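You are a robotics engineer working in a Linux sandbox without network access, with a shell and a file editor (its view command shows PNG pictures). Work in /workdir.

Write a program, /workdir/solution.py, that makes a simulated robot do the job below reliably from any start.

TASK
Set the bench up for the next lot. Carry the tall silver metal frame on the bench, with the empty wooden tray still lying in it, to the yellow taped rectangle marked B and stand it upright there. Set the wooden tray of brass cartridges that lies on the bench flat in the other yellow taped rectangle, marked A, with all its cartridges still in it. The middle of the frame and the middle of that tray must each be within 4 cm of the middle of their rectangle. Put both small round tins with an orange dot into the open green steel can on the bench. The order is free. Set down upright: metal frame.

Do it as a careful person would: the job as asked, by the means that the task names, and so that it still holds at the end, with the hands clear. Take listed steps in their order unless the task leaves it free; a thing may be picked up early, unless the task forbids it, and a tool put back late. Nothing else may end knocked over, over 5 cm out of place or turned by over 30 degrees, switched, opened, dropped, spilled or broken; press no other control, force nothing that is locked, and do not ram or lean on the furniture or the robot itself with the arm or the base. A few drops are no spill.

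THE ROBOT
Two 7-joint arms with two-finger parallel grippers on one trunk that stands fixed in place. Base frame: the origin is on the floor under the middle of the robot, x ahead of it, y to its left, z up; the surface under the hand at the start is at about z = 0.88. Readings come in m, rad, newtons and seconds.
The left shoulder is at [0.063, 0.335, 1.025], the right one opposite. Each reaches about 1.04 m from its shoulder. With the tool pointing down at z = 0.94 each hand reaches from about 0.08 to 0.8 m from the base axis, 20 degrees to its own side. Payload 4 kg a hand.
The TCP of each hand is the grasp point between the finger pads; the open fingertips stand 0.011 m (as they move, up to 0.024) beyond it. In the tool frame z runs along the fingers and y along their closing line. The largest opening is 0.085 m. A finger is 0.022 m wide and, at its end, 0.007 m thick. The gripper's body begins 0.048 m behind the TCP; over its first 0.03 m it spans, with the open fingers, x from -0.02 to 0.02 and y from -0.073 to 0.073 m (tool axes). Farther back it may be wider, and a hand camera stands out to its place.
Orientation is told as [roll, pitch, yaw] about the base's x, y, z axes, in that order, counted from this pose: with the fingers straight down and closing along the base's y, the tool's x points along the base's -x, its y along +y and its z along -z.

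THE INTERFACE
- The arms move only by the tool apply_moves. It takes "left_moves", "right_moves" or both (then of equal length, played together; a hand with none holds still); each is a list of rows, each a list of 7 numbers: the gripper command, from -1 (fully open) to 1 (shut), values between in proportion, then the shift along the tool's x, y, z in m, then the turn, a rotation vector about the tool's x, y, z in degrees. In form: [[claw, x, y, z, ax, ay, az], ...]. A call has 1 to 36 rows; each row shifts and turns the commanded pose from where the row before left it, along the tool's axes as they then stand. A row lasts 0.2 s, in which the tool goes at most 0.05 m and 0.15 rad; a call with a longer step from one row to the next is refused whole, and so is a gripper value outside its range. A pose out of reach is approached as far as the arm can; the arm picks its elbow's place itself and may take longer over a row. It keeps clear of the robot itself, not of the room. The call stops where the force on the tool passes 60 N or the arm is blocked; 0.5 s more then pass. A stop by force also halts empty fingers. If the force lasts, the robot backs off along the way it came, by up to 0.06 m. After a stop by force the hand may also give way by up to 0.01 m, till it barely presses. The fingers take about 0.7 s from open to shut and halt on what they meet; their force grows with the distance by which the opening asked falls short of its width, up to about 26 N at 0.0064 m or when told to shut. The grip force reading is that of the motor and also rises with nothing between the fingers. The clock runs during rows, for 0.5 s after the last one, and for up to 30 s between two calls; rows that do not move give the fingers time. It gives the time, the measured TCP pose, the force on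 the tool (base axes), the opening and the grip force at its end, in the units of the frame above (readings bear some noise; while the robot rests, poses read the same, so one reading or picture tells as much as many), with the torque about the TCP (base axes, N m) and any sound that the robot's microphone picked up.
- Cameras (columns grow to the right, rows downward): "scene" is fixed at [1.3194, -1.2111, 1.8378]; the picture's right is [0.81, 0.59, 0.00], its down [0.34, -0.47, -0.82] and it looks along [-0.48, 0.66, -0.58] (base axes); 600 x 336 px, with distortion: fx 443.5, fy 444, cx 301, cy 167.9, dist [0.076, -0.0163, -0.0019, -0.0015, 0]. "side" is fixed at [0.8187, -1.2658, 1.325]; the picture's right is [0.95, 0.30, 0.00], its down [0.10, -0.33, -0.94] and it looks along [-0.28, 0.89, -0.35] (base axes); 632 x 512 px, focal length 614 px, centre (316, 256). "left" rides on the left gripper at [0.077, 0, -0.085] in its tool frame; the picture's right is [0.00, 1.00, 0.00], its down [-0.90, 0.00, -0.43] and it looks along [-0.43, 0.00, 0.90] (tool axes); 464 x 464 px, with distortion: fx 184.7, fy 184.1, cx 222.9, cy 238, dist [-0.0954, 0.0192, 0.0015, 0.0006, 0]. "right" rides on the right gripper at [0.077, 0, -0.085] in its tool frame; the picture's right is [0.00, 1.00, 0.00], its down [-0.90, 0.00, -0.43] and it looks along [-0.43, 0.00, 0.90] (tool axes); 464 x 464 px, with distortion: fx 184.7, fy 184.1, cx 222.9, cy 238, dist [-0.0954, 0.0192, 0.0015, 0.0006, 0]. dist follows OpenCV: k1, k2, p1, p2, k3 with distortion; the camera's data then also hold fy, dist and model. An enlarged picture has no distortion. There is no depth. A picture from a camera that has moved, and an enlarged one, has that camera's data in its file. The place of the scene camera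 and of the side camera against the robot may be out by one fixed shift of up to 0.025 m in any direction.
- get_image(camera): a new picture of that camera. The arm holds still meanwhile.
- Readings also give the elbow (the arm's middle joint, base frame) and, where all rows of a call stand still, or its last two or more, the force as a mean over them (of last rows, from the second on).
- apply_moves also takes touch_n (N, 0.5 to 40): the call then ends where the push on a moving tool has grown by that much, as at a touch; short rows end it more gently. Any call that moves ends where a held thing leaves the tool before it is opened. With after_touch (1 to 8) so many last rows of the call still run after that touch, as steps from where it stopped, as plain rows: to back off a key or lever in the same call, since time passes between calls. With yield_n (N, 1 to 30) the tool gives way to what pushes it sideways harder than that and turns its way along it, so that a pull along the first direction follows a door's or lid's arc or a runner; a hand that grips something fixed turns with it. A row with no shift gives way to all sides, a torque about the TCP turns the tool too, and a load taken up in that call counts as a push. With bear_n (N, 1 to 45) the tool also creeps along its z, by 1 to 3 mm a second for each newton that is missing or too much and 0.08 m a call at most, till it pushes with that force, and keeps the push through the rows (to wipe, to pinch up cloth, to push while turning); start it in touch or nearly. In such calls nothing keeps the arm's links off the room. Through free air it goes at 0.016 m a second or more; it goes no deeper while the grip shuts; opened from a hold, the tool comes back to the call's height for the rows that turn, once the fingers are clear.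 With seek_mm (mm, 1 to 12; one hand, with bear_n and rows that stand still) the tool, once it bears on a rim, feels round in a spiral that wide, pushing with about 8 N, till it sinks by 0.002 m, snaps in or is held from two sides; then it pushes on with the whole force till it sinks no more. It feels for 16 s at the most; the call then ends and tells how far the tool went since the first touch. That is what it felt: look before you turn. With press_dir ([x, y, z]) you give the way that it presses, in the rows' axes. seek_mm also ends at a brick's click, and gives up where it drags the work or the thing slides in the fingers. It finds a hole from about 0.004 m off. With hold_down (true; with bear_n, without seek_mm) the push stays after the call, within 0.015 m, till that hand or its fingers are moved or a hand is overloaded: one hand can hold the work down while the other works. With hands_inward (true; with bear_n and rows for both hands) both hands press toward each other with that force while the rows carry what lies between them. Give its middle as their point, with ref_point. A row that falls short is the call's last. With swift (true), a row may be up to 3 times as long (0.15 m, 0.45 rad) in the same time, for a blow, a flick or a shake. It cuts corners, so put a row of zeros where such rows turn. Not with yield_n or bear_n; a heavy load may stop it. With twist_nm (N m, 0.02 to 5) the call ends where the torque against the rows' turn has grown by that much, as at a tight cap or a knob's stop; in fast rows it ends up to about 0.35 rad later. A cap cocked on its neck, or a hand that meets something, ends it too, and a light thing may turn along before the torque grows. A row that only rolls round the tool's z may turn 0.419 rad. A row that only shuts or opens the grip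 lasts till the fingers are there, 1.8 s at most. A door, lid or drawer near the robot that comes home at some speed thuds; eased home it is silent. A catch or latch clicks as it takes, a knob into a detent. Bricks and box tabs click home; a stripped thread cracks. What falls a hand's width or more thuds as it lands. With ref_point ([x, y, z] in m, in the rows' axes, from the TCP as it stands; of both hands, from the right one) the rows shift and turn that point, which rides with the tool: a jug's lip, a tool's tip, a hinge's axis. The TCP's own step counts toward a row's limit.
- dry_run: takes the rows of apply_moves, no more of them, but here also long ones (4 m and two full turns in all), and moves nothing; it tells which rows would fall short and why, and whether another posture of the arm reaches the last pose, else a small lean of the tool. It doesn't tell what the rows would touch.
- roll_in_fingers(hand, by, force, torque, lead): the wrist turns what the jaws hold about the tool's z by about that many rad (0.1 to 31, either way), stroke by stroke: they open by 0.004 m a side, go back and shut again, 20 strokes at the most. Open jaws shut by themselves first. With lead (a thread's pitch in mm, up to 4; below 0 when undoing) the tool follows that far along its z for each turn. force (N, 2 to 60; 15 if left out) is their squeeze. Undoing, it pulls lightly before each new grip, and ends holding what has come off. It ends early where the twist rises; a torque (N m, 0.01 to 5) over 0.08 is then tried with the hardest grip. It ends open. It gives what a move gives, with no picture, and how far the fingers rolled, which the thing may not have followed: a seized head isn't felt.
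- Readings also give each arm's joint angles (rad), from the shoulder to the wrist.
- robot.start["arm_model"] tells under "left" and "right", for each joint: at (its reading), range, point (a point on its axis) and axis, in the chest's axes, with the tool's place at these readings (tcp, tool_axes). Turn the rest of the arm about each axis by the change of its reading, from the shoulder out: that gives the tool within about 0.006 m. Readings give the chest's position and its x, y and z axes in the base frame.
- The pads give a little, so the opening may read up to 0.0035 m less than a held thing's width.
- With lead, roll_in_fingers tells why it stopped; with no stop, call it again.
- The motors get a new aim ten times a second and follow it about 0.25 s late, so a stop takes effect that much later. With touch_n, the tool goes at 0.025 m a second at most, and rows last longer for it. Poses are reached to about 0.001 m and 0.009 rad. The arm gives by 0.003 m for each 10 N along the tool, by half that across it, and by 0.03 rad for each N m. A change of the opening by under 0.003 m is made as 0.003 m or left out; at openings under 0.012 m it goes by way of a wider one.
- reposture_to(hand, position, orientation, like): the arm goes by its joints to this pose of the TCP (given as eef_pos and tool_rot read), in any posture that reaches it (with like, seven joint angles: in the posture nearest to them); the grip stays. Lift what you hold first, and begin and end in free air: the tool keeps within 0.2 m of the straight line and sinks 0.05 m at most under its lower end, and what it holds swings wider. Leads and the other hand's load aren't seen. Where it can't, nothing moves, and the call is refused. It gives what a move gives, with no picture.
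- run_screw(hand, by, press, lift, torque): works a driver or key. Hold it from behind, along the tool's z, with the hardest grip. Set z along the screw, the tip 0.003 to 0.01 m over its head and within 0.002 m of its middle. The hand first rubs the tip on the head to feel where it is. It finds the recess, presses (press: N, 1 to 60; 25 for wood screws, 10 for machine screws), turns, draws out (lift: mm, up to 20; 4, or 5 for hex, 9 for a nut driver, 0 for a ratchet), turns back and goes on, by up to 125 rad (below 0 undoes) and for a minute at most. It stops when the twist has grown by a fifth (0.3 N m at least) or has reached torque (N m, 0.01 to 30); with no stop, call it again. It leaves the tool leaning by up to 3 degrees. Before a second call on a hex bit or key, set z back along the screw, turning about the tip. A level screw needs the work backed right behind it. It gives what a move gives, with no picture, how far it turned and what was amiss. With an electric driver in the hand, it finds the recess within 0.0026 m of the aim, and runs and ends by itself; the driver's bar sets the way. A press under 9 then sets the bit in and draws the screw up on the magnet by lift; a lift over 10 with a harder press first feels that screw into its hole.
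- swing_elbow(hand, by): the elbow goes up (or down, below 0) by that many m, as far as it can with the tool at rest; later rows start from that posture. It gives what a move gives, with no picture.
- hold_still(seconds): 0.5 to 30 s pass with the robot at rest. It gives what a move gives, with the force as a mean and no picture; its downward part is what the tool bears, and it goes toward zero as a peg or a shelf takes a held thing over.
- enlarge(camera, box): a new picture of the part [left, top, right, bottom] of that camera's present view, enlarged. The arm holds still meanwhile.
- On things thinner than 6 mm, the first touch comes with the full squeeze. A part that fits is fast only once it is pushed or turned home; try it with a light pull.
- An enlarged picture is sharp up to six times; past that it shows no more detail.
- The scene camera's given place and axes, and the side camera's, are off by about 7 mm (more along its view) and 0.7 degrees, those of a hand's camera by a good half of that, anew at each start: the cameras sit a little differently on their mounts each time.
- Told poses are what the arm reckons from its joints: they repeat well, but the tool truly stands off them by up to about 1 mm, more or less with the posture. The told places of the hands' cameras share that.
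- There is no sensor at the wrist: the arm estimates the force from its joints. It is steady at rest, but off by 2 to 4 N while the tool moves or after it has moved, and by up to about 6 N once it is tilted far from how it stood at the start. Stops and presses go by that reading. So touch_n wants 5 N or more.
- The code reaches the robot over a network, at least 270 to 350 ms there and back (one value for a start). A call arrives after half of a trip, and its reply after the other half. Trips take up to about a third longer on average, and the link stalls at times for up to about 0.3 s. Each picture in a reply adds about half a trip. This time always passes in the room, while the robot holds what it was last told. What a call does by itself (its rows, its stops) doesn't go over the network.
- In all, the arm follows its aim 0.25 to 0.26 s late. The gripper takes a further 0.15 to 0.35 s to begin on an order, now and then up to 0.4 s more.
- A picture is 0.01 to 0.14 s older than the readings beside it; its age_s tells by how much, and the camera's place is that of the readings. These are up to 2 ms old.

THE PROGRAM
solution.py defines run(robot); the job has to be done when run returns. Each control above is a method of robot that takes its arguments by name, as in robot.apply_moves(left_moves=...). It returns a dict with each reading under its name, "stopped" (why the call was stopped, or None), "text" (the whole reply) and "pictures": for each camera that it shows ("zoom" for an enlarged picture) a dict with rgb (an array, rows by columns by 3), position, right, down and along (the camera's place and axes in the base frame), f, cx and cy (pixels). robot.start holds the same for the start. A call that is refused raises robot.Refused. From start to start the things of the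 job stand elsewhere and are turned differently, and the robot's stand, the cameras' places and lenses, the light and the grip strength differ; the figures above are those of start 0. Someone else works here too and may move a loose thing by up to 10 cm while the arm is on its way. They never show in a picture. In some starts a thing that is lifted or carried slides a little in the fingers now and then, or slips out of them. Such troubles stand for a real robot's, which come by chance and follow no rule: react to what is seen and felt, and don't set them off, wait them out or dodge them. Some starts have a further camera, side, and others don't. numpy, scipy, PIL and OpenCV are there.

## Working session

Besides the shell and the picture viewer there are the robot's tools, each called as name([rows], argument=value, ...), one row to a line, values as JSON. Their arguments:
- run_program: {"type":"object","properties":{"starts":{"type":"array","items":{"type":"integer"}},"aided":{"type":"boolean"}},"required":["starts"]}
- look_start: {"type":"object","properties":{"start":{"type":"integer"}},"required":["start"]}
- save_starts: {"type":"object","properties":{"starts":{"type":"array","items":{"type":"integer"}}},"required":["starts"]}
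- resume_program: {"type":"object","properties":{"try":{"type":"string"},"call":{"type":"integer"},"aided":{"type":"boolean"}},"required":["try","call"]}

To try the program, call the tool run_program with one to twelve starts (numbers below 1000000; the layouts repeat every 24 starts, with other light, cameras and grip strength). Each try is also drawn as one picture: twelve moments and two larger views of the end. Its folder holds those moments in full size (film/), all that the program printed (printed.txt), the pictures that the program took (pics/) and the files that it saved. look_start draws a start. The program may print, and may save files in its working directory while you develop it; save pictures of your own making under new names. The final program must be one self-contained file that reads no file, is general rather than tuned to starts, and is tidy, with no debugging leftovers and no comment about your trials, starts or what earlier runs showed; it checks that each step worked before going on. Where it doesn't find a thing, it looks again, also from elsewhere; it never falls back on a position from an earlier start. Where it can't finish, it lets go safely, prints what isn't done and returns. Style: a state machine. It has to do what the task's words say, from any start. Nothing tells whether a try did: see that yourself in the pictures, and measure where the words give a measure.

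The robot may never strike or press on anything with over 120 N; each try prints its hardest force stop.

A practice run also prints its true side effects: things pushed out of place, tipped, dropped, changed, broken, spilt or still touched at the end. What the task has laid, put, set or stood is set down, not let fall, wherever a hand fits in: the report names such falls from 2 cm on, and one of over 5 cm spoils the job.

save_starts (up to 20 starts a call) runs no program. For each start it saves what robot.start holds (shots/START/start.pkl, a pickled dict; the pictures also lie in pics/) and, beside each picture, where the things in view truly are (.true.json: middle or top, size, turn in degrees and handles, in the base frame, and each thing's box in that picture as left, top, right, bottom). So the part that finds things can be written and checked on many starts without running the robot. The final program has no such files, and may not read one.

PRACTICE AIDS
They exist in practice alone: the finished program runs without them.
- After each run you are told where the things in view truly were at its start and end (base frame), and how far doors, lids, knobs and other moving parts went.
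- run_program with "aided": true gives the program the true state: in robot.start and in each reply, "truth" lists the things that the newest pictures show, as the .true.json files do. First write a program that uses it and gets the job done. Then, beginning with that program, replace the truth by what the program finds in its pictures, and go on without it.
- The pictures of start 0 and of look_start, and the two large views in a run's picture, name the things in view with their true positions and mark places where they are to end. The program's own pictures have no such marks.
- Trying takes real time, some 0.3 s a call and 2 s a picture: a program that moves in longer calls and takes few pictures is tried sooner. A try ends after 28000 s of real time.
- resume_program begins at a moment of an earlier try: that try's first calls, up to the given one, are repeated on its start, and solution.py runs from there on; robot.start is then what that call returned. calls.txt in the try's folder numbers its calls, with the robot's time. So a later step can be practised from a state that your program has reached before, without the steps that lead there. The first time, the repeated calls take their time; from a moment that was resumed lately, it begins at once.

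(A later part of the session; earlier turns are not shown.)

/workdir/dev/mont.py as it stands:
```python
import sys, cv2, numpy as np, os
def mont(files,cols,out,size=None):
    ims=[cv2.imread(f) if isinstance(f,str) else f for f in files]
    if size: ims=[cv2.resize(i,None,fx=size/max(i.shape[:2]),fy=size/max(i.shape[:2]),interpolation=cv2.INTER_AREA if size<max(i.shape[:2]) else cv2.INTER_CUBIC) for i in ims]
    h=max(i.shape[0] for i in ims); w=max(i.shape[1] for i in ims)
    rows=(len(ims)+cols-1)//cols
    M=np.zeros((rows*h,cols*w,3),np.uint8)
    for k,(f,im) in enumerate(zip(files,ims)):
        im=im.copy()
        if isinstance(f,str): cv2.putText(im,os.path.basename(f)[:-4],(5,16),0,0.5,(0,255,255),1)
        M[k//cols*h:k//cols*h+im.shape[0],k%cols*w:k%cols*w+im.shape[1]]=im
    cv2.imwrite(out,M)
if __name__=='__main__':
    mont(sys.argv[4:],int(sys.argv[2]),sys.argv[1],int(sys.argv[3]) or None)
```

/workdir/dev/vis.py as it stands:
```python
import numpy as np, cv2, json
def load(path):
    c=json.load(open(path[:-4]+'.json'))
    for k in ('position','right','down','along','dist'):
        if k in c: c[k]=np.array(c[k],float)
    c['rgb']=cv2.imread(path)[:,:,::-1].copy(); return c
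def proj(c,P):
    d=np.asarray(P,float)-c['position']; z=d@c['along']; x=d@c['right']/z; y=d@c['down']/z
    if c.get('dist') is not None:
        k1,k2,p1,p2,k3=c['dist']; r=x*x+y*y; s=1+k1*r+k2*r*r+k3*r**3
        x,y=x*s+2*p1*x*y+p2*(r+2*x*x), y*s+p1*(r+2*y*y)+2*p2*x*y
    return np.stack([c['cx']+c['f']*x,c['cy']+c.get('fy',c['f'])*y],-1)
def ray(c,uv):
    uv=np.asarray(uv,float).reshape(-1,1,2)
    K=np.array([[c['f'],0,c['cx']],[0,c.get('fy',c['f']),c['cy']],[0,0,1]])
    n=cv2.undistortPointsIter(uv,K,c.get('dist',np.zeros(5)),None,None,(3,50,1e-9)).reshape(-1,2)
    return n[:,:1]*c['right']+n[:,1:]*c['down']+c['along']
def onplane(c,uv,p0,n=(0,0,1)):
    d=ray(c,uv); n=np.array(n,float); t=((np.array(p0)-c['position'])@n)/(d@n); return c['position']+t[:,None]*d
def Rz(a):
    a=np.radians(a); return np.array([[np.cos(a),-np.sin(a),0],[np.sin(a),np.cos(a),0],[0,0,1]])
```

```bash
cd /workdir; ls runs/006_start0/pics runs/006_start7/pics; cat shots/7/pics/000_scene.true.json | head -c 3500; echo; cat dev/e4.py
```

```text
runs/006_start0/pics:
000_left.json
000_left.png
000_right.json
000_right.png
000_scene.json
000_scene.png
000_side.json
000_side.png
005_left.json
005_left.png
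006_right.json
006_right.png
007_scene.json
007_scene.png
008_zoom.json
008_zoom.png
009_zoom.json
009_zoom.png

runs/006_start7/pics:
000_left.json
000_left.png
000_right.json
000_right.png
000_scene.json
000_scene.png
000_side.json
000_side.png
005_left.json
005_left.png
006_right.json
006_right.png
007_scene.json
007_scene.png
008_zoom.json
008_zoom.png
009_zoom.json
009_zoom.png
{"time_s": 0.0, "things": [{"name": "metal frame", "centre": [0.408, 0.055, 1.045], "size": [0.164, 0.132, 0.33], "yaw": 10.0, "tilt": 0, "foot_top_z": [0.88, 1.21], "box": [260, 80, 314, 167]}, {"name": "taped spot B", "top": [0.75, 0.07, 0.88], "size": [0.2, 0.29], "yaw": -90.0}, {"name": "part-filled wooden tray", "centre": [0.398, -0.438, 0.893], "size": [0.146, 0.25, 0.027], "yaw": -170.0, "tilt": 0, "foot_top_z": [0.88, 0.907], "box": [185, 211, 258, 295]}, {"name": "taped spot A", "top": [0.75, -0.2, 0.88], "size": [0.2, 0.29], "yaw": -90.0}, {"name": "orange-dot desiccant tin", "centre": [0.471, 0.345, 0.887], "size": [0.052, 0.052, 0.014], "yaw": 64.0, "tilt": 0, "foot_top_z": [0.88, 0.894], "box": [322, 109, 333, 118]}, {"name": "orange-dot desiccant tin", "centre": [0.446, 0.456, 0.887], "size": [0.052, 0.052, 0.014], "yaw": 36.0, "tilt": 0, "foot_top_z": [0.88, 0.894], "box": [326, 95, 336, 103]}, {"name": "can lid", "centre": [0.589, 0.308, 1.209], "handles": [[0.57, 0.308, 1.208]], "moves": "turns", "axis": [-0.01, -1.0, 0.0], "pivot": [0.628, 0.308, 1.061], "now": 103.0, "shut_open": [0.0, 103.0], "box": [348, 11, 371, 108]}, {"name": "can latch", "centre": [0.597, 0.308, 1.372], "handles": [[0.626, 0.308, 1.389]], "moves": "turns", "axis": [-0.01, -1.0, 0.0], "pivot": [0.556, 0.308, 1.358], "now": -0.0, "shut_open": [0.0, 70.0], "box": [354, 10, 384, 26]}, {"name": "empty wooden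 tray", "centre": [0.408, 0.055, 0.897], "size": [0.146, 0.25, 0.027], "yaw": 10.0, "tilt": 0, "foot_top_z": [0.884, 0.911], "box": [264, 125, 313, 178]}, {"name": "brass cartridge", "centre": [0.379, -0.332, 0.893], "size": [0.02, 0.02, 0.136], "yaw": -77.0, "tilt": 91, "foot_top_z": [0.88, 0.906], "box": [218, 214, 254, 227]}, {"name": "brass cartridge", "centre": [0.382, -0.353, 0.893], "size": [0.02, 0.02, 0.136], "yaw": -77.0, "tilt": 91, "foot_top_z": [0.88, 0.906], "box": [216, 223, 253, 234]}]}
def run(robot):
    x=X(robot); arms={h:Arm(robot.start,h) for h in ('left','right')}
    N=[0,-0.2,0,1,0,1.7,0]; D={'start':robot.start,'views':[]}; truth={}
    def keep(o,c):
        D['views'].append((c,o['pictures'][c if c in o['pictures'] else 'zoom'],{k:v for k,v in o.items() if k not in('pictures','truth')}))
        for t in o['truth']: truth[(t['name'],tuple(t.get('centre',t.get('top'))))]=t
    for h,s in (('left',1),('right',-1)):
        R=tool(u(0,-52),u(0)); p=np.array([0.33,0.27*s,1.55])-R@[0.077,0,-0.085]
        repo(x,arms,h,p,R,like=N)
    for c in ('left','right','scene'): keep(robot.get_image(camera=c),c)
    keep(robot.enlarge(camera='left',box=[120,40,340,260]),'left')
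    keep(robot.enlarge(camera='right',box=[20,40,240,260]),'right')
    D['truth']=list(truth.values())
    for t in D['truth']:
        if 'can' in t['name']: print({k:t[k] for k in t if k in('name','centre','top','size','yaw','pivot','now','foot_top_z')})
    pickle.dump(D,open('data.pkl','wb'))
```

```bash
cd /workdir; python3 - <<'E'
import pickle,cv2,sys,glob
sys.path.insert(0,'dev')
from mont import mont
for s in (7,):
    d=pickle.load(open(glob.glob(f'runs/00[678]_start{s}/data.pkl')[0],'rb'))
    ims=[v[1]['rgb'][:,:,::-1].copy() for v in d['views']]
    mont(ims,3,'v/a.png',600)
E
```

```text
(no output)
```

View /workdir/v/a.png

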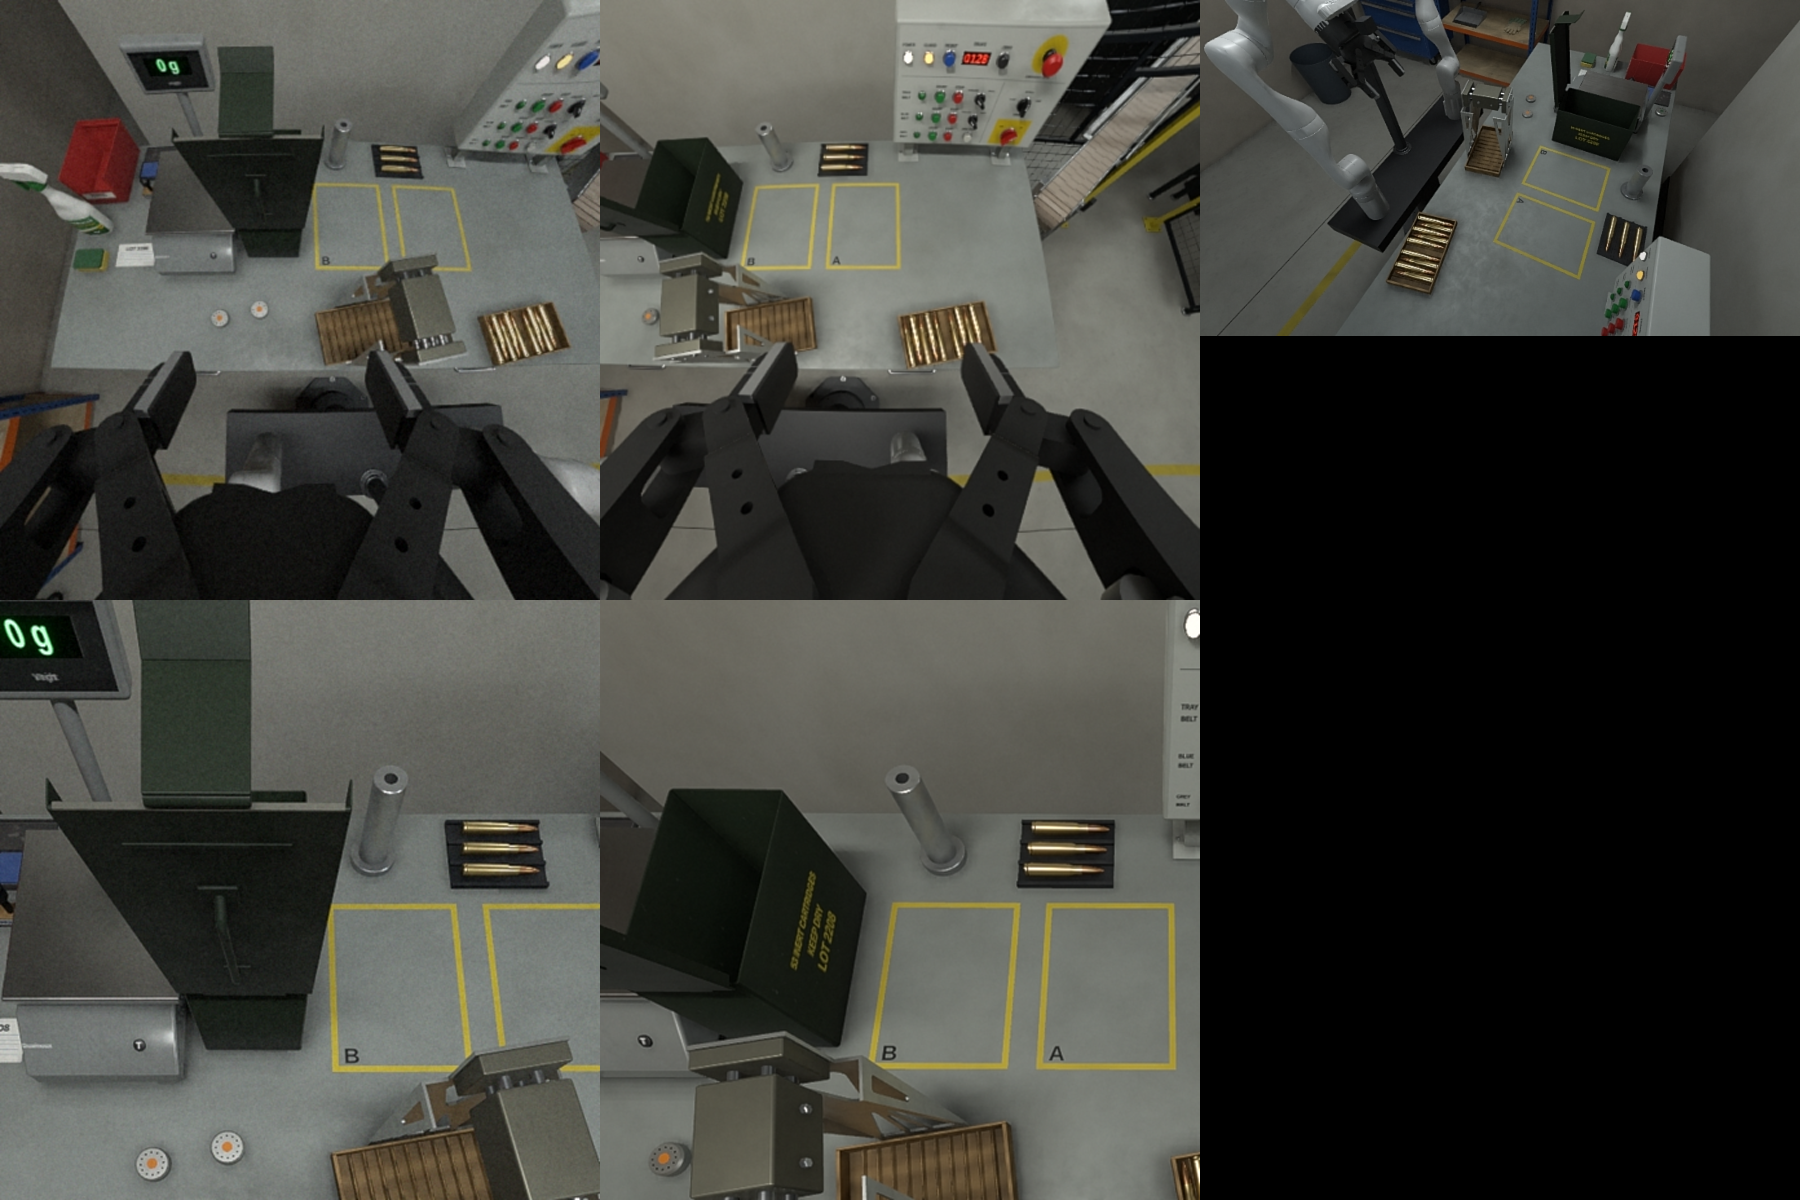

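```bash
cd /workdir; cat > dev/surv.py <<'E'
import pickle,glob
def surv(s): return pickle.load(open(glob.glob(f'/workdir/runs/00[678]_start{s}/data.pkl')[0],'rb'))
E
python3 - <<'E'
import pickle,cv2,sys,glob,numpy as np
sys.path.insert(0,'dev')
from mont import mont
from surv import surv
for name,k in (('a',0),('b',1)):
    ims=[]
    for s in range(24):
        d=surv(s); im=d['views'][k][1]['rgb'][:310,:,::-1].copy(); cv2.putText(im,str(s),(5,20),0,0.7,(0,255,255),2); ims.append(im)
    mont(ims,4,f'v/{name}.png')
E
```

```text
(no output)
```

View /workdir/v/a.png

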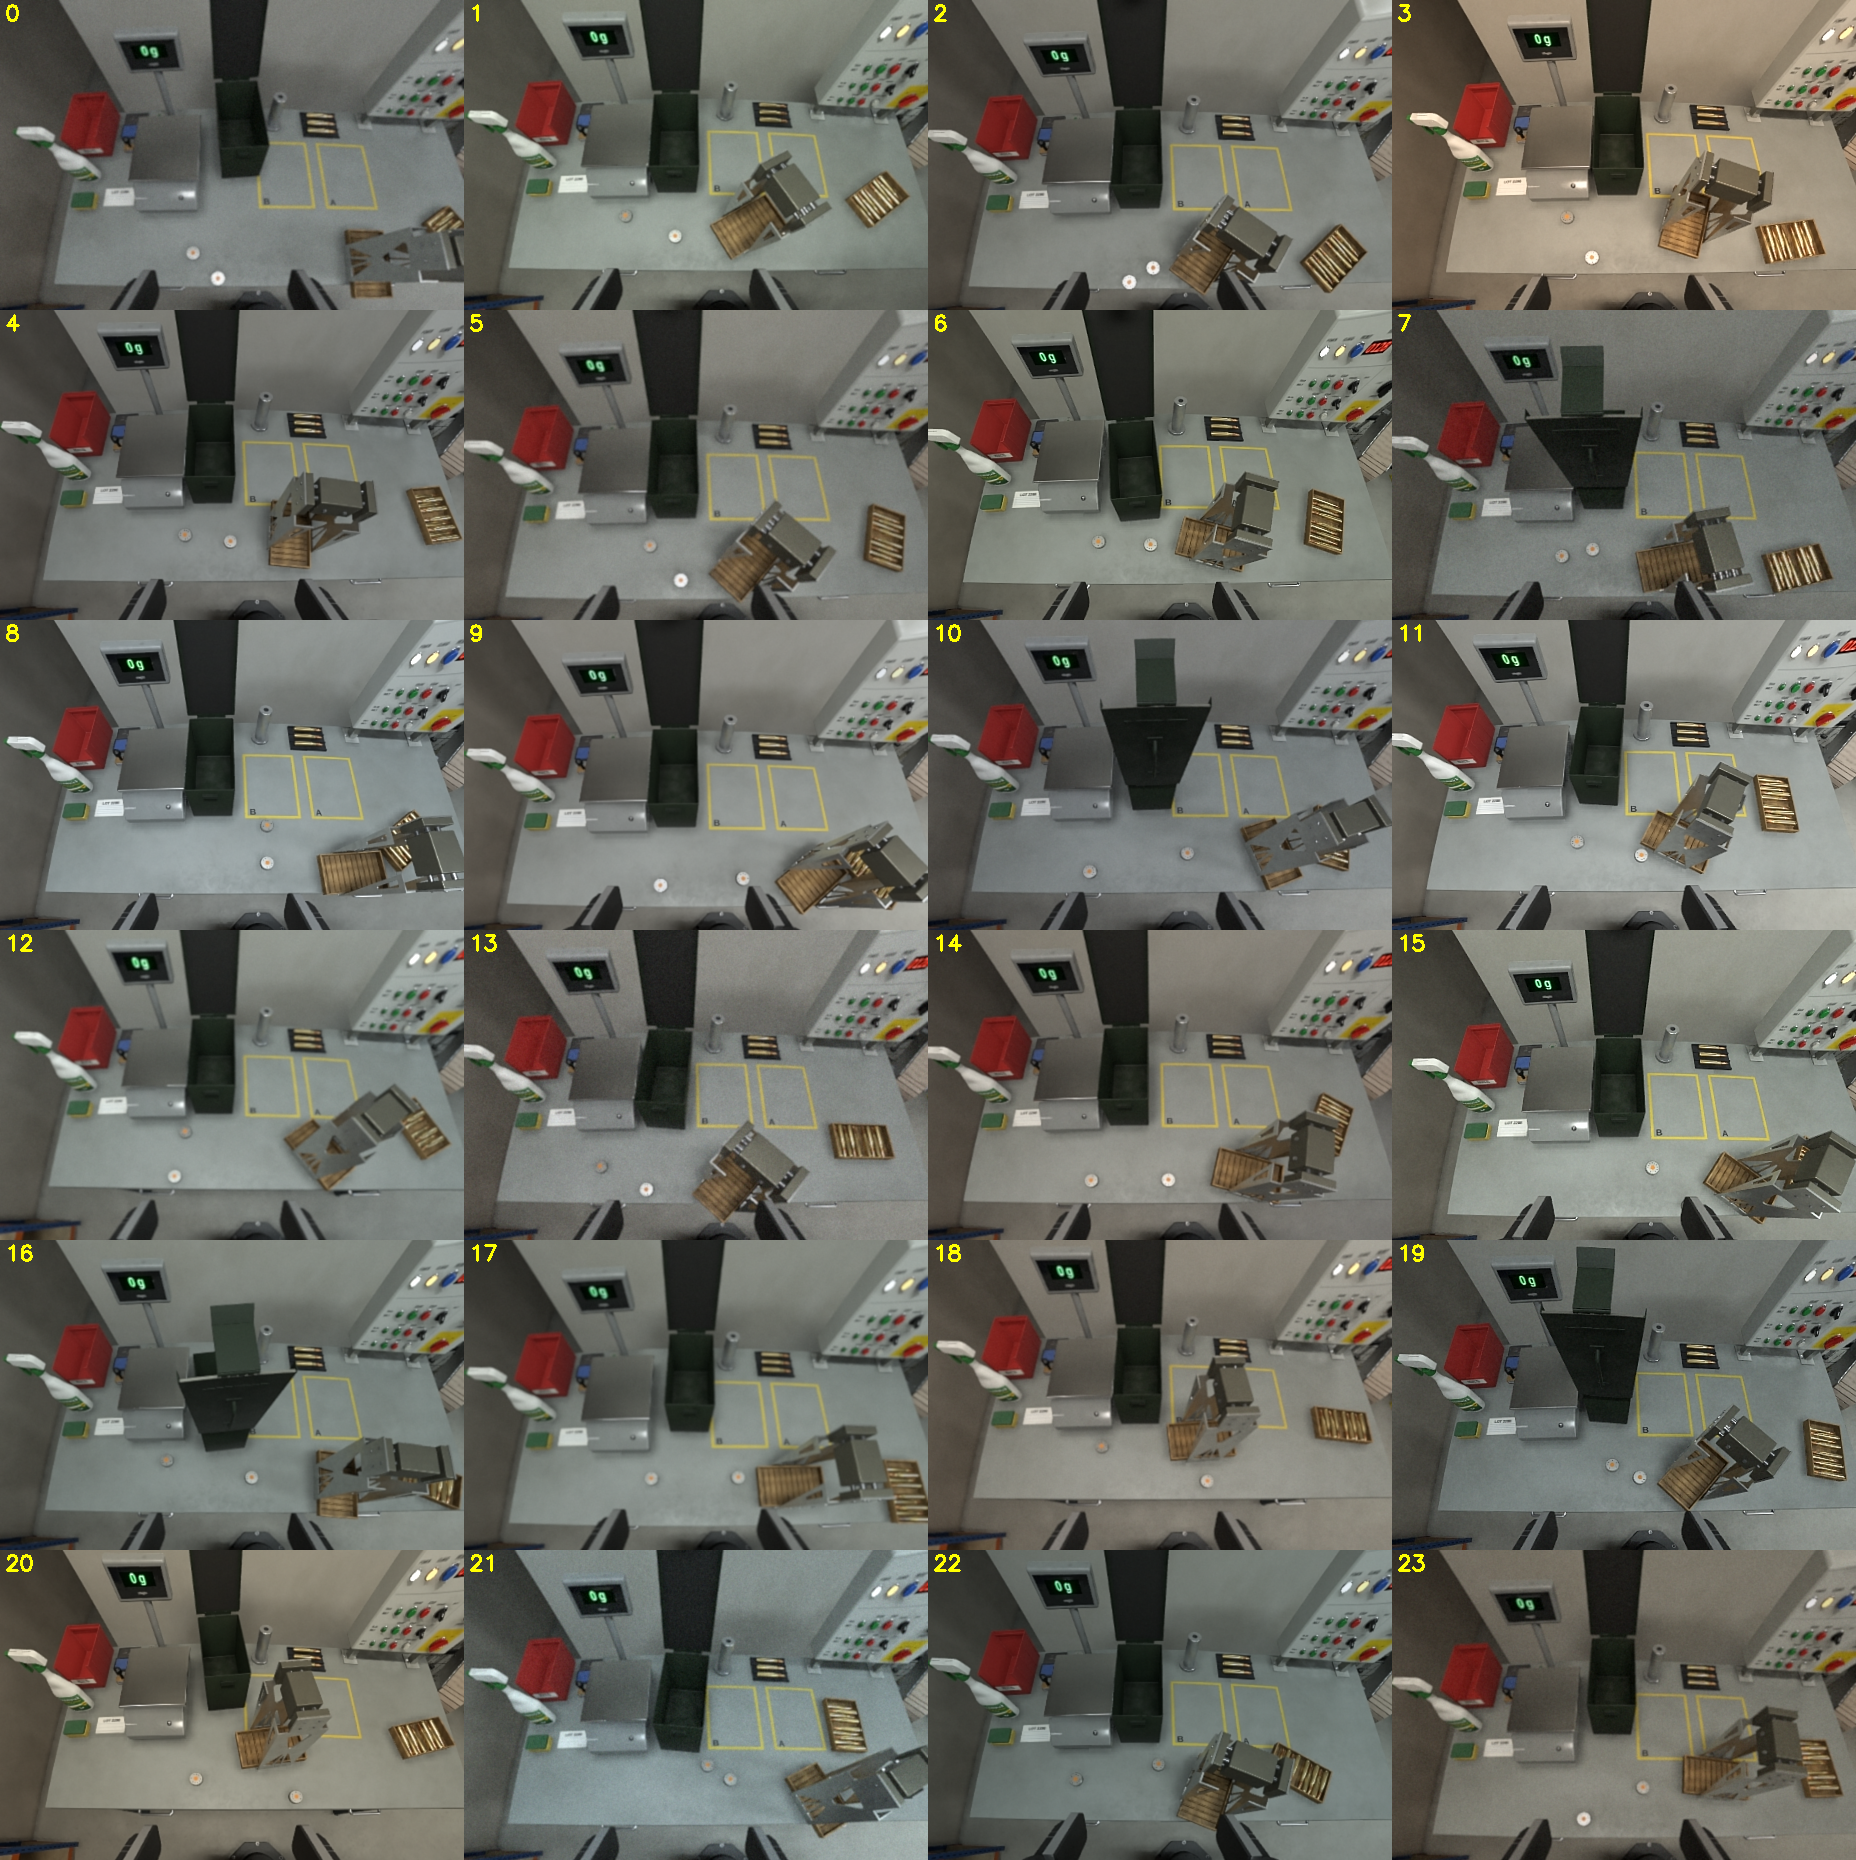

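View /workdir/v/b.png

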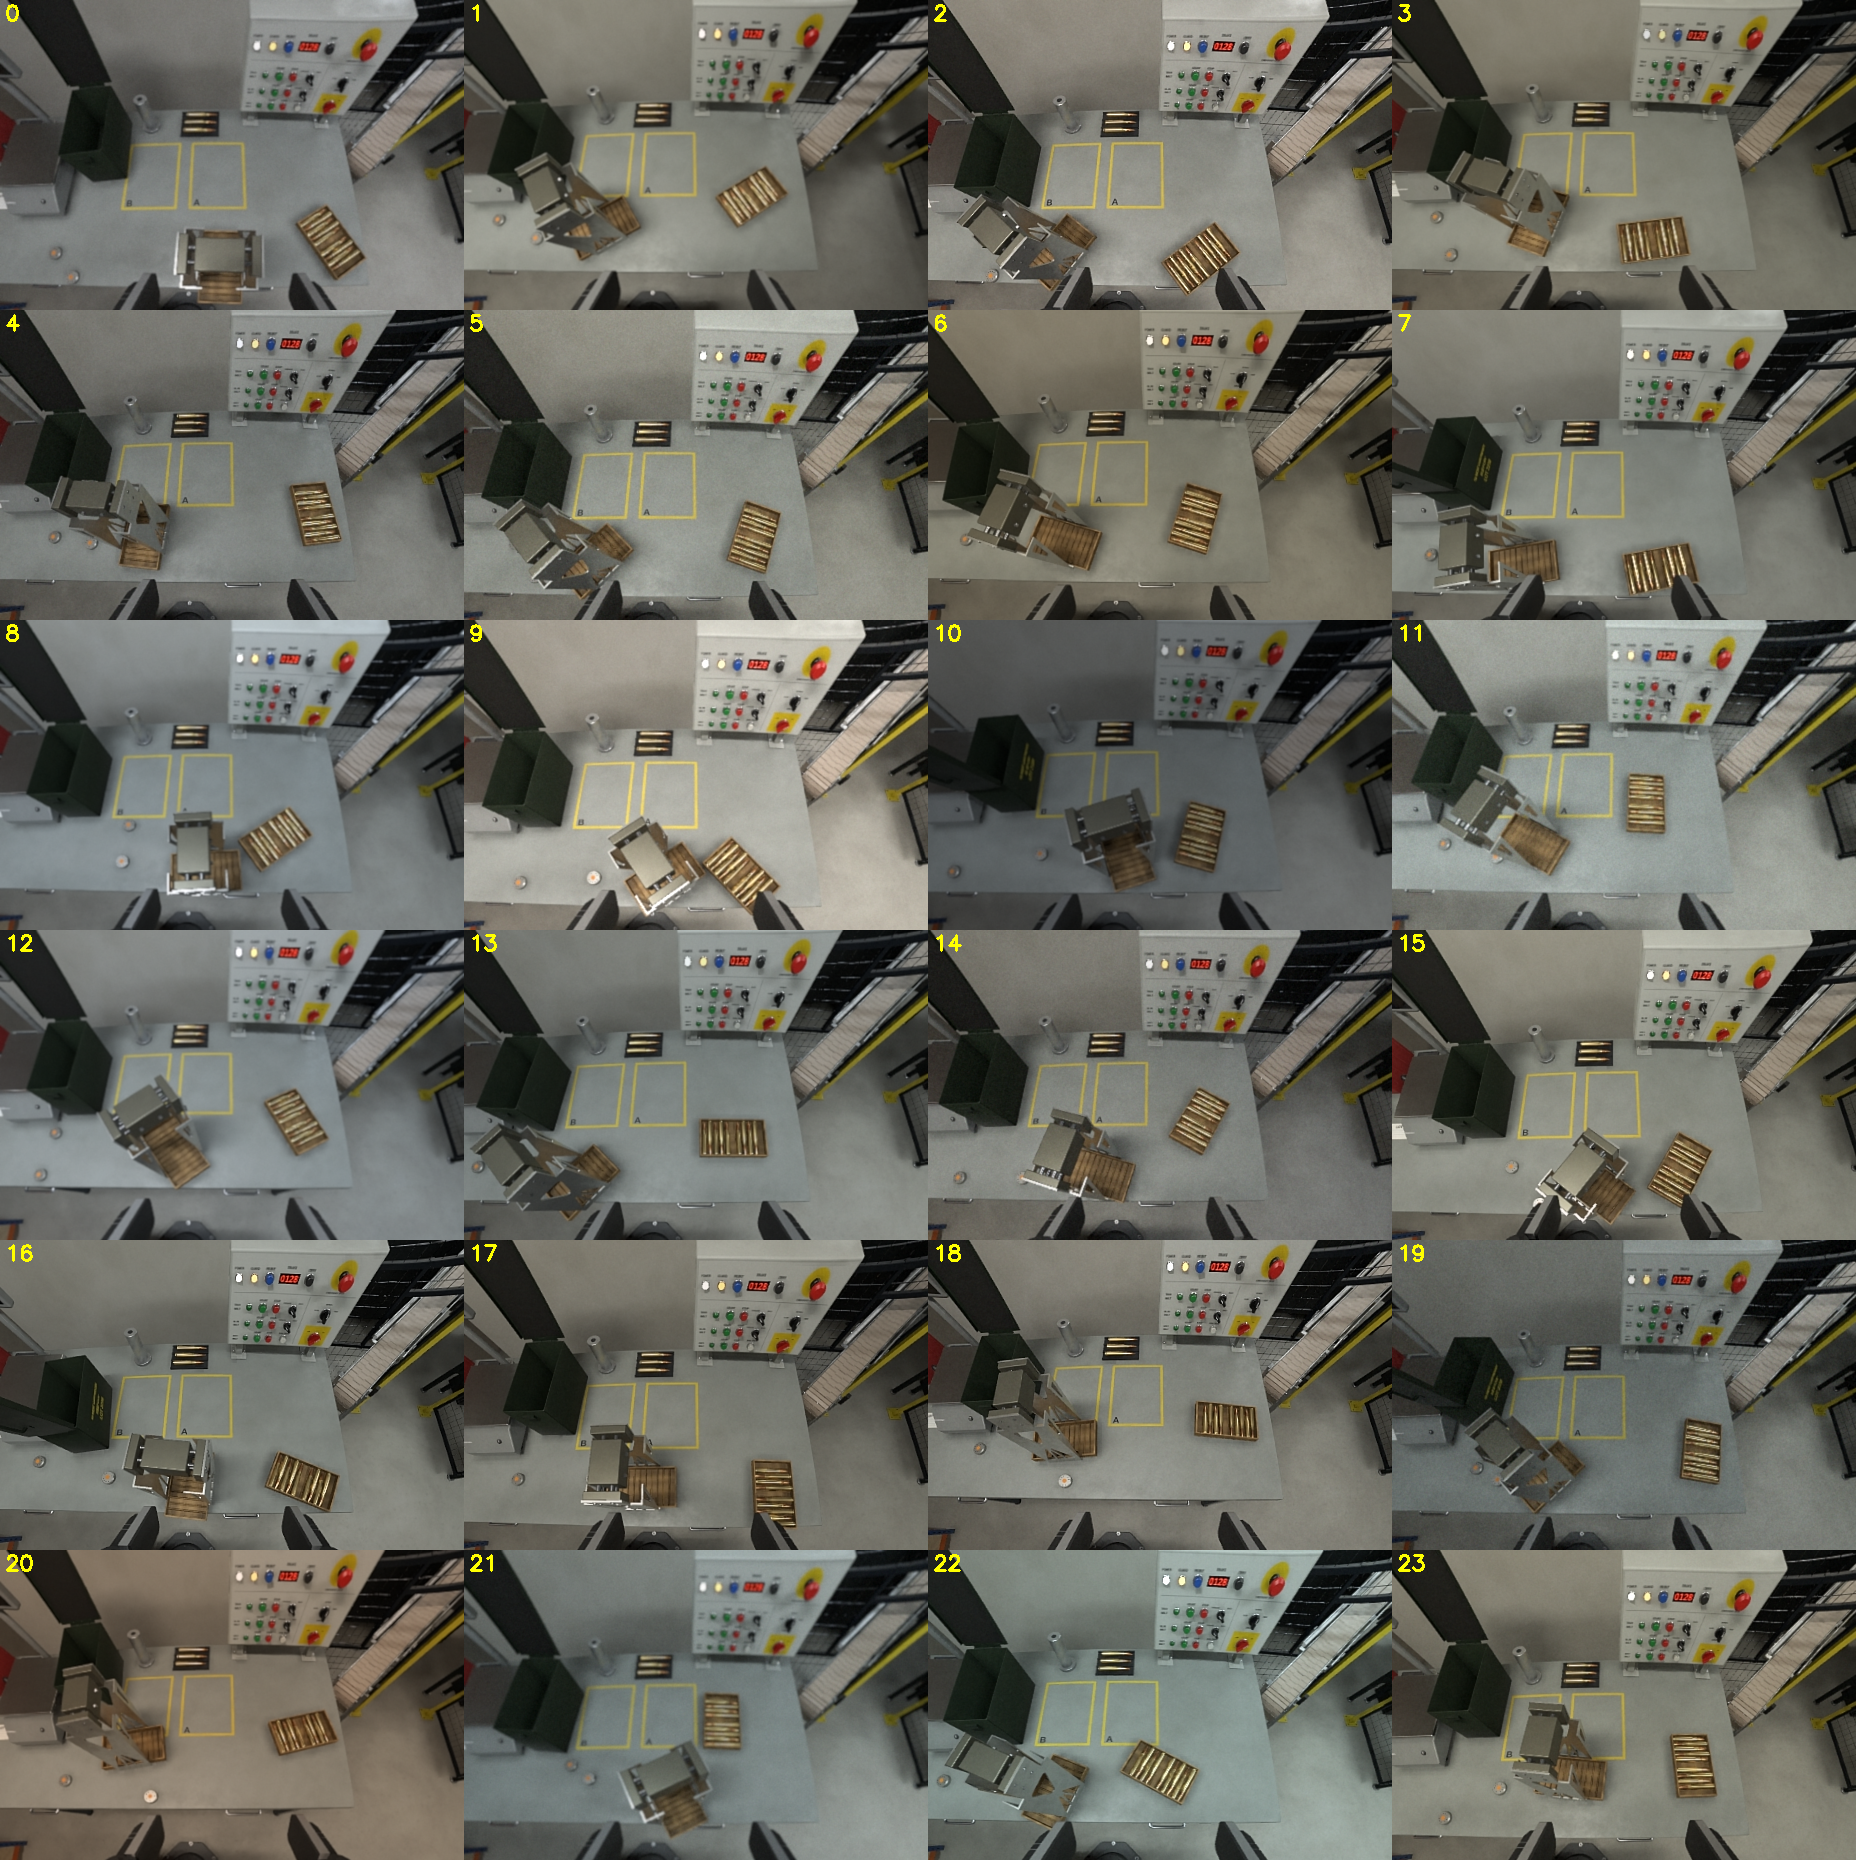

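```bash
cd /workdir; cat > dev/truth.py <<'E'
import pickle,glob,json,numpy as np
from surv import surv
def truth(s):
    s=s%24
    T=list(surv(s)['truth'])
    for f in glob.glob(f'/workdir/shots/{s}/pics/*.true.json'): T+=json.load(open(f))['things']
    o={'tins':[]}
    for t in T:
        n=t['name']
        if n=='metal frame': o['frame']=(*t['centre'][:2],t['yaw'])
        elif n=='part-filled wooden tray': o['tray']=(*t['centre'][:2],t['yaw'])
        elif n=='taped spot A': o['A']=(*t['top'][:2],t['yaw'])
        elif n=='taped spot B': o['B']=(*t['top'][:2],t['yaw'])
        elif n.startswith('orange'):
            if tuple(t['centre'][:2]) not in o['tins']: o['tins'].append(tuple(t['centre'][:2]))
        elif n=='can lid': o['lid']=(t['pivot'],t['axis'],t['centre'])
        elif 'can' in n and 'latch' not in n: o['can']=(*t['centre'][:2],t['yaw'],t['size'])
    return o
E
python3 - <<'E'
import sys; sys.path.insert(0,'/workdir/dev')
from truth import *
names=set()
for s in range(24):
    t=truth(s); print(s,{k:t.get(k) for k in ('B','frame','tray','tins','can')}, t.get('lid',[0])[0])
    names|={x['name'] for x in surv(s)['truth']}
print(names)
E
```

```text
Traceback (most recent call last):
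  File "<stdin>", line 5, in <module>
  File "/workdir/dev/truth.py", line 17, in truth
    elif 'can' in n and 'latch' not in n: o['can']=(*t['centre'][:2],t['yaw'],t['size'])
                                                     ~^^^^^^^^^^
KeyError: 'centre'
```

```bash
cd /workdir; sed -i "s/o\['can'\]=(\*t\['centre'\]\[:2\],t\['yaw'\],t\['size'\])/o['can']=(*t.get('centre',t.get('top'))[:2],t['yaw']); o['canraw']=t/" dev/truth.py
python3 - <<'E'
import sys; sys.path.insert(0,'/workdir/dev')
from truth import *
names=set()
for s in range(24):
    t=truth(s); print(s,*[f"{k}={t.get(k)}" for k in ('B','frame','tray','tins','can')], t.get('lid',[0])[0])
    names|={x['name'] for x in surv(s)['truth']}
print(names, truth(1)['canraw'])
E
```

```text
0 B=(0.75, 0.02, -90.0) frame=(0.376, -0.264, 88.0) tray=(0.466, -0.674, 122.0) tins=[(0.42, 0.379), (0.33, 0.29)] can=(0.874, 0.211, 94.0) 0
1 B=(0.8, 0.07, -90.0) frame=(0.515, 0.041, 30.0) tray=(0.643, -0.529, -147.0) tins=[(0.476, 0.313), (0.555, 0.503)] can=(0.8, 0.31, 90.0) 0
2 B=(0.75, 0.07, -90.0) frame=(0.422, 0.072, 53.0) tray=(0.402, -0.443, -143.0) tins=[(0.374, 0.261), (0.325, 0.344)] can=(0.75, 0.31, 90.0) 0
3 B=(0.8, 0.02, -90.0) frame=(0.543, 0.007, 71.0) tray=(0.466, -0.415, -173.0) tins=[(0.408, 0.352), (0.561, 0.449)] can=(0.8, 0.26, 90.0) 0
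4 B=(0.8, 0.07, -90.0) frame=(0.524, 0.021, -96.0) tray=(0.615, -0.627, -83.0) tins=[(0.496, 0.243), (0.522, 0.411)] can=(0.8, 0.31, 90.0) 0
5 B=(0.75, 0.07, -90.0) frame=(0.429, 0.056, -134.0) tray=(0.524, -0.532, -110.0) tins=[(0.494, 0.405), (0.367, 0.292)] can=(0.75, 0.31, 90.0) 0
6 B=(0.8, 0.12, -90.0) frame=(0.495, 0.044, -16.0) tray=(0.593, -0.445, -108.0) tins=[(0.508, 0.467), (0.495, 0.272)] can=(0.743, 0.325, 95.0) 0
7 B=(0.75, 0.07, -90.0) frame=(0.408, 0.055, 10.0) tray=(0.398, -0.438, -170.0) tins=[(0.471, 0.345), (0.446, 0.456)] can=None [0.628, 0.308, 1.061]
8 B=(0.8, 0.07, -90.0) frame=(0.424, -0.213, 4.0) tray=(0.556, -0.474, 34.0) tins=[(0.61, 0.1), (0.462, 0.108)] can=(0.8, 0.31, 90.0) 0
9 B=(0.75, 0.07, -90.0) frame=(0.403, -0.196, 36.0) tray=(0.416, -0.465, 133.0) tins=[(0.401, 0.065), (0.377, 0.362)] can=(0.75, 0.31, 90.0) 0
10 B=(0.8, 0.07, -90.0) frame=(0.494, -0.187, -72.0) tray=(0.559, -0.465, 74.0) tins=[(0.494, 0.134), (0.428, 0.491)] can=None [0.671, 0.262, 1.061]
11 B=(0.8, 0.12, -90.0) frame=(0.533, 0.038, -28.0) tray=(0.704, -0.395, 87.0) tins=[(0.534, 0.415), (0.481, 0.178)] can=(0.837, 0.328, 86.0) 0
12 B=(0.85, 0.07, -90.0) frame=(0.537, -0.095, -54.0) tray=(0.664, -0.56, 117.0) tins=[(0.622, 0.419), (0.445, 0.448)] can=(0.85, 0.31, 90.0) 0
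13 B=(0.8, 0.12, -90.0) frame=(0.425, 0.117, -133.0) tray=(0.59, -0.437, 180.0) tins=[(0.4, 0.416), (0.486, 0.594)] can=(0.786, 0.342, 85.0) 0
14 B=(0.8, 0.12, -90.0) frame=(0.448, -0.08, 164.0) tray=(0.666, -0.47, 59.0) tins=[(0.434, 0.213), (0.433, 0.493)] can=(0.8, 0.36, 90.0) 0
15 B=(0.75, 0.02, -90.0) frame=(0.402, -0.192, -37.0) tray=(0.465, -0.504, -121.0) tins=[(0.337, 0.012), (0.478, 0.136)] can=(0.75, 0.26, 90.0) 0
16 B=(0.8, 0.07, -90.0) frame=(0.455, -0.157, 84.0) tray=(0.467, -0.571, 158.0) tins=[(0.48, 0.164), (0.547, 0.484)] can=(0.737, 0.279, -83.0) [0.587, 0.26, 1.061]
17 B=(0.75, 0.07, -90.0) frame=(0.441, -0.105, 1.0) tray=(0.419, -0.582, -91.0) tins=[(0.475, 0.09), (0.472, 0.408)] can=(0.808, 0.264, 88.0) 0
18 B=(0.85, 0.07, -90.0) frame=(0.627, 0.074, -175.0) tray=(0.716, -0.564, -5.0) tins=[(0.466, 0.059), (0.603, 0.456)] can=(0.85, 0.31, 90.0) 0
19 B=(0.8, 0.07, -90.0) frame=(0.49, -0.019, -134.0) tray=(0.594, -0.608, -100.0) tins=[(0.476, 0.182), (0.524, 0.283)] can=None [0.7, 0.3, 1.061]
20 B=(0.85, 0.07, -90.0) frame=(0.641, 0.088, 9.0) tray=(0.706, -0.588, -166.0) tins=[(0.445, 0.003), (0.512, 0.37)] can=None 0
21 B=(0.8, 0.07, -90.0) frame=(0.44, -0.225, 116.0) tray=(0.762, -0.412, -92.0) tins=[(0.518, 0.105), (0.574, 0.188)] can=(0.782, 0.278, 84.0) 0
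22 B=(0.8, 0.07, -90.0) frame=(0.458, 0.061, 68.0) tray=(0.537, -0.315, -29.0) tins=[(0.562, 0.238), (0.501, 0.546)] can=(0.8, 0.31, 90.0) 0
23 B=(0.75, 0.07, -90.0) frame=(0.519, -0.111, 174.0) tray=(0.569, -0.568, 91.0) tins=[(0.482, 0.166), (0.367, 0.378)] can=(0.849, 0.278, 89.0) 0
{'can lid', 'orange-dot desiccant tin', 'can latch', 'taped spot B', 'lot 2208 steel can', 'taped spot A', 'metal frame', 'part-filled wooden tray'} {'name': 'lot 2208 steel can', 'top': [0.8, 0.31, 0.883], 'size': [0.15, 0.29], 'yaw': 90.0}
```

```bash
cd /workdir; python3 - <<'E'
import pickle,cv2,sys,glob,numpy as np
sys.path.insert(0,'dev')
from mont import mont
from surv import surv
from vis import *
import json
ims=[]
for s in (7,10,16,19):
    d=surv(s)
    for k in (3,4):
        im=d['views'][k][1]['rgb'][:,:,::-1].astype(np.float32)/255
        ims.append((im**0.5*255).astype(np.uint8))
mont(ims,4,'v/a.png')
ims=[]
for s in (7,10,16,19,31):
    for c in ('scene','side'):
        f=f'shots/{s}/pics/000_{c}.png'
        if not glob.glob(f): continue
        cam=load(f); P=np.array([0.72,0.3,1.13]); uv=proj(cam,P); r=int(cam['f']*0.36/((P-cam['position'])@cam['along']))
        im=cv2.getRectSubPix(cam['rgb'][:,:,::-1].copy(),(2*r,2*r),tuple(map(float,uv)))
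        im=cv2.resize(im,(464,464),interpolation=cv2.INTER_CUBIC)
        ims.append(((im/255)**0.5*255).astype(np.uint8))
mont(ims,4,'v/b.png')
for s in (7,10,16,19):
    for t in surv(s)['truth']:
        if 'lid' in t['name'] or 'latch' in t['name']: print(s,{k:t[k] for k in ('name','centre','handles','axis','pivot')})
E
```

```text
7 {'name': 'can latch', 'centre': [0.597, 0.308, 1.372], 'handles': [[0.626, 0.308, 1.389]], 'axis': [-0.01, -1.0, 0.0], 'pivot': [0.556, 0.308, 1.358]}
7 {'name': 'can lid', 'centre': [0.589, 0.308, 1.209], 'handles': [[0.57, 0.308, 1.208]], 'axis': [-0.01, -1.0, 0.0], 'pivot': [0.628, 0.308, 1.061]}
10 {'name': 'can latch', 'centre': [0.64, 0.261, 1.372], 'handles': [[0.669, 0.262, 1.389]], 'axis': [0.03, -1.0, 0.0], 'pivot': [0.599, 0.26, 1.358]}
10 {'name': 'can lid', 'centre': [0.632, 0.261, 1.209], 'handles': [[0.613, 0.261, 1.208]], 'axis': [0.03, -1.0, 0.0], 'pivot': [0.671, 0.262, 1.061]}
16 {'name': 'can latch', 'centre': [0.556, 0.256, 1.372], 'handles': [[0.585, 0.26, 1.389]], 'axis': [0.12, -0.99, 0.0], 'pivot': [0.516, 0.251, 1.358]}
16 {'name': 'can lid', 'centre': [0.548, 0.255, 1.209], 'handles': [[0.529, 0.253, 1.208]], 'axis': [0.12, -0.99, 0.0], 'pivot': [0.587, 0.26, 1.061]}
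19 {'name': 'can latch', 'centre': [0.668, 0.303, 1.372], 'handles': [[0.698, 0.3, 1.389]], 'axis': [-0.09, -1.0, 0.0], 'pivot': [0.628, 0.307, 1.358]}
19 {'name': 'can lid', 'centre': [0.66, 0.304, 1.209], 'handles': [[0.642, 0.306, 1.208]], 'axis': [-0.09, -1.0, 0.0], 'pivot': [0.7, 0.3, 1.061]}
```

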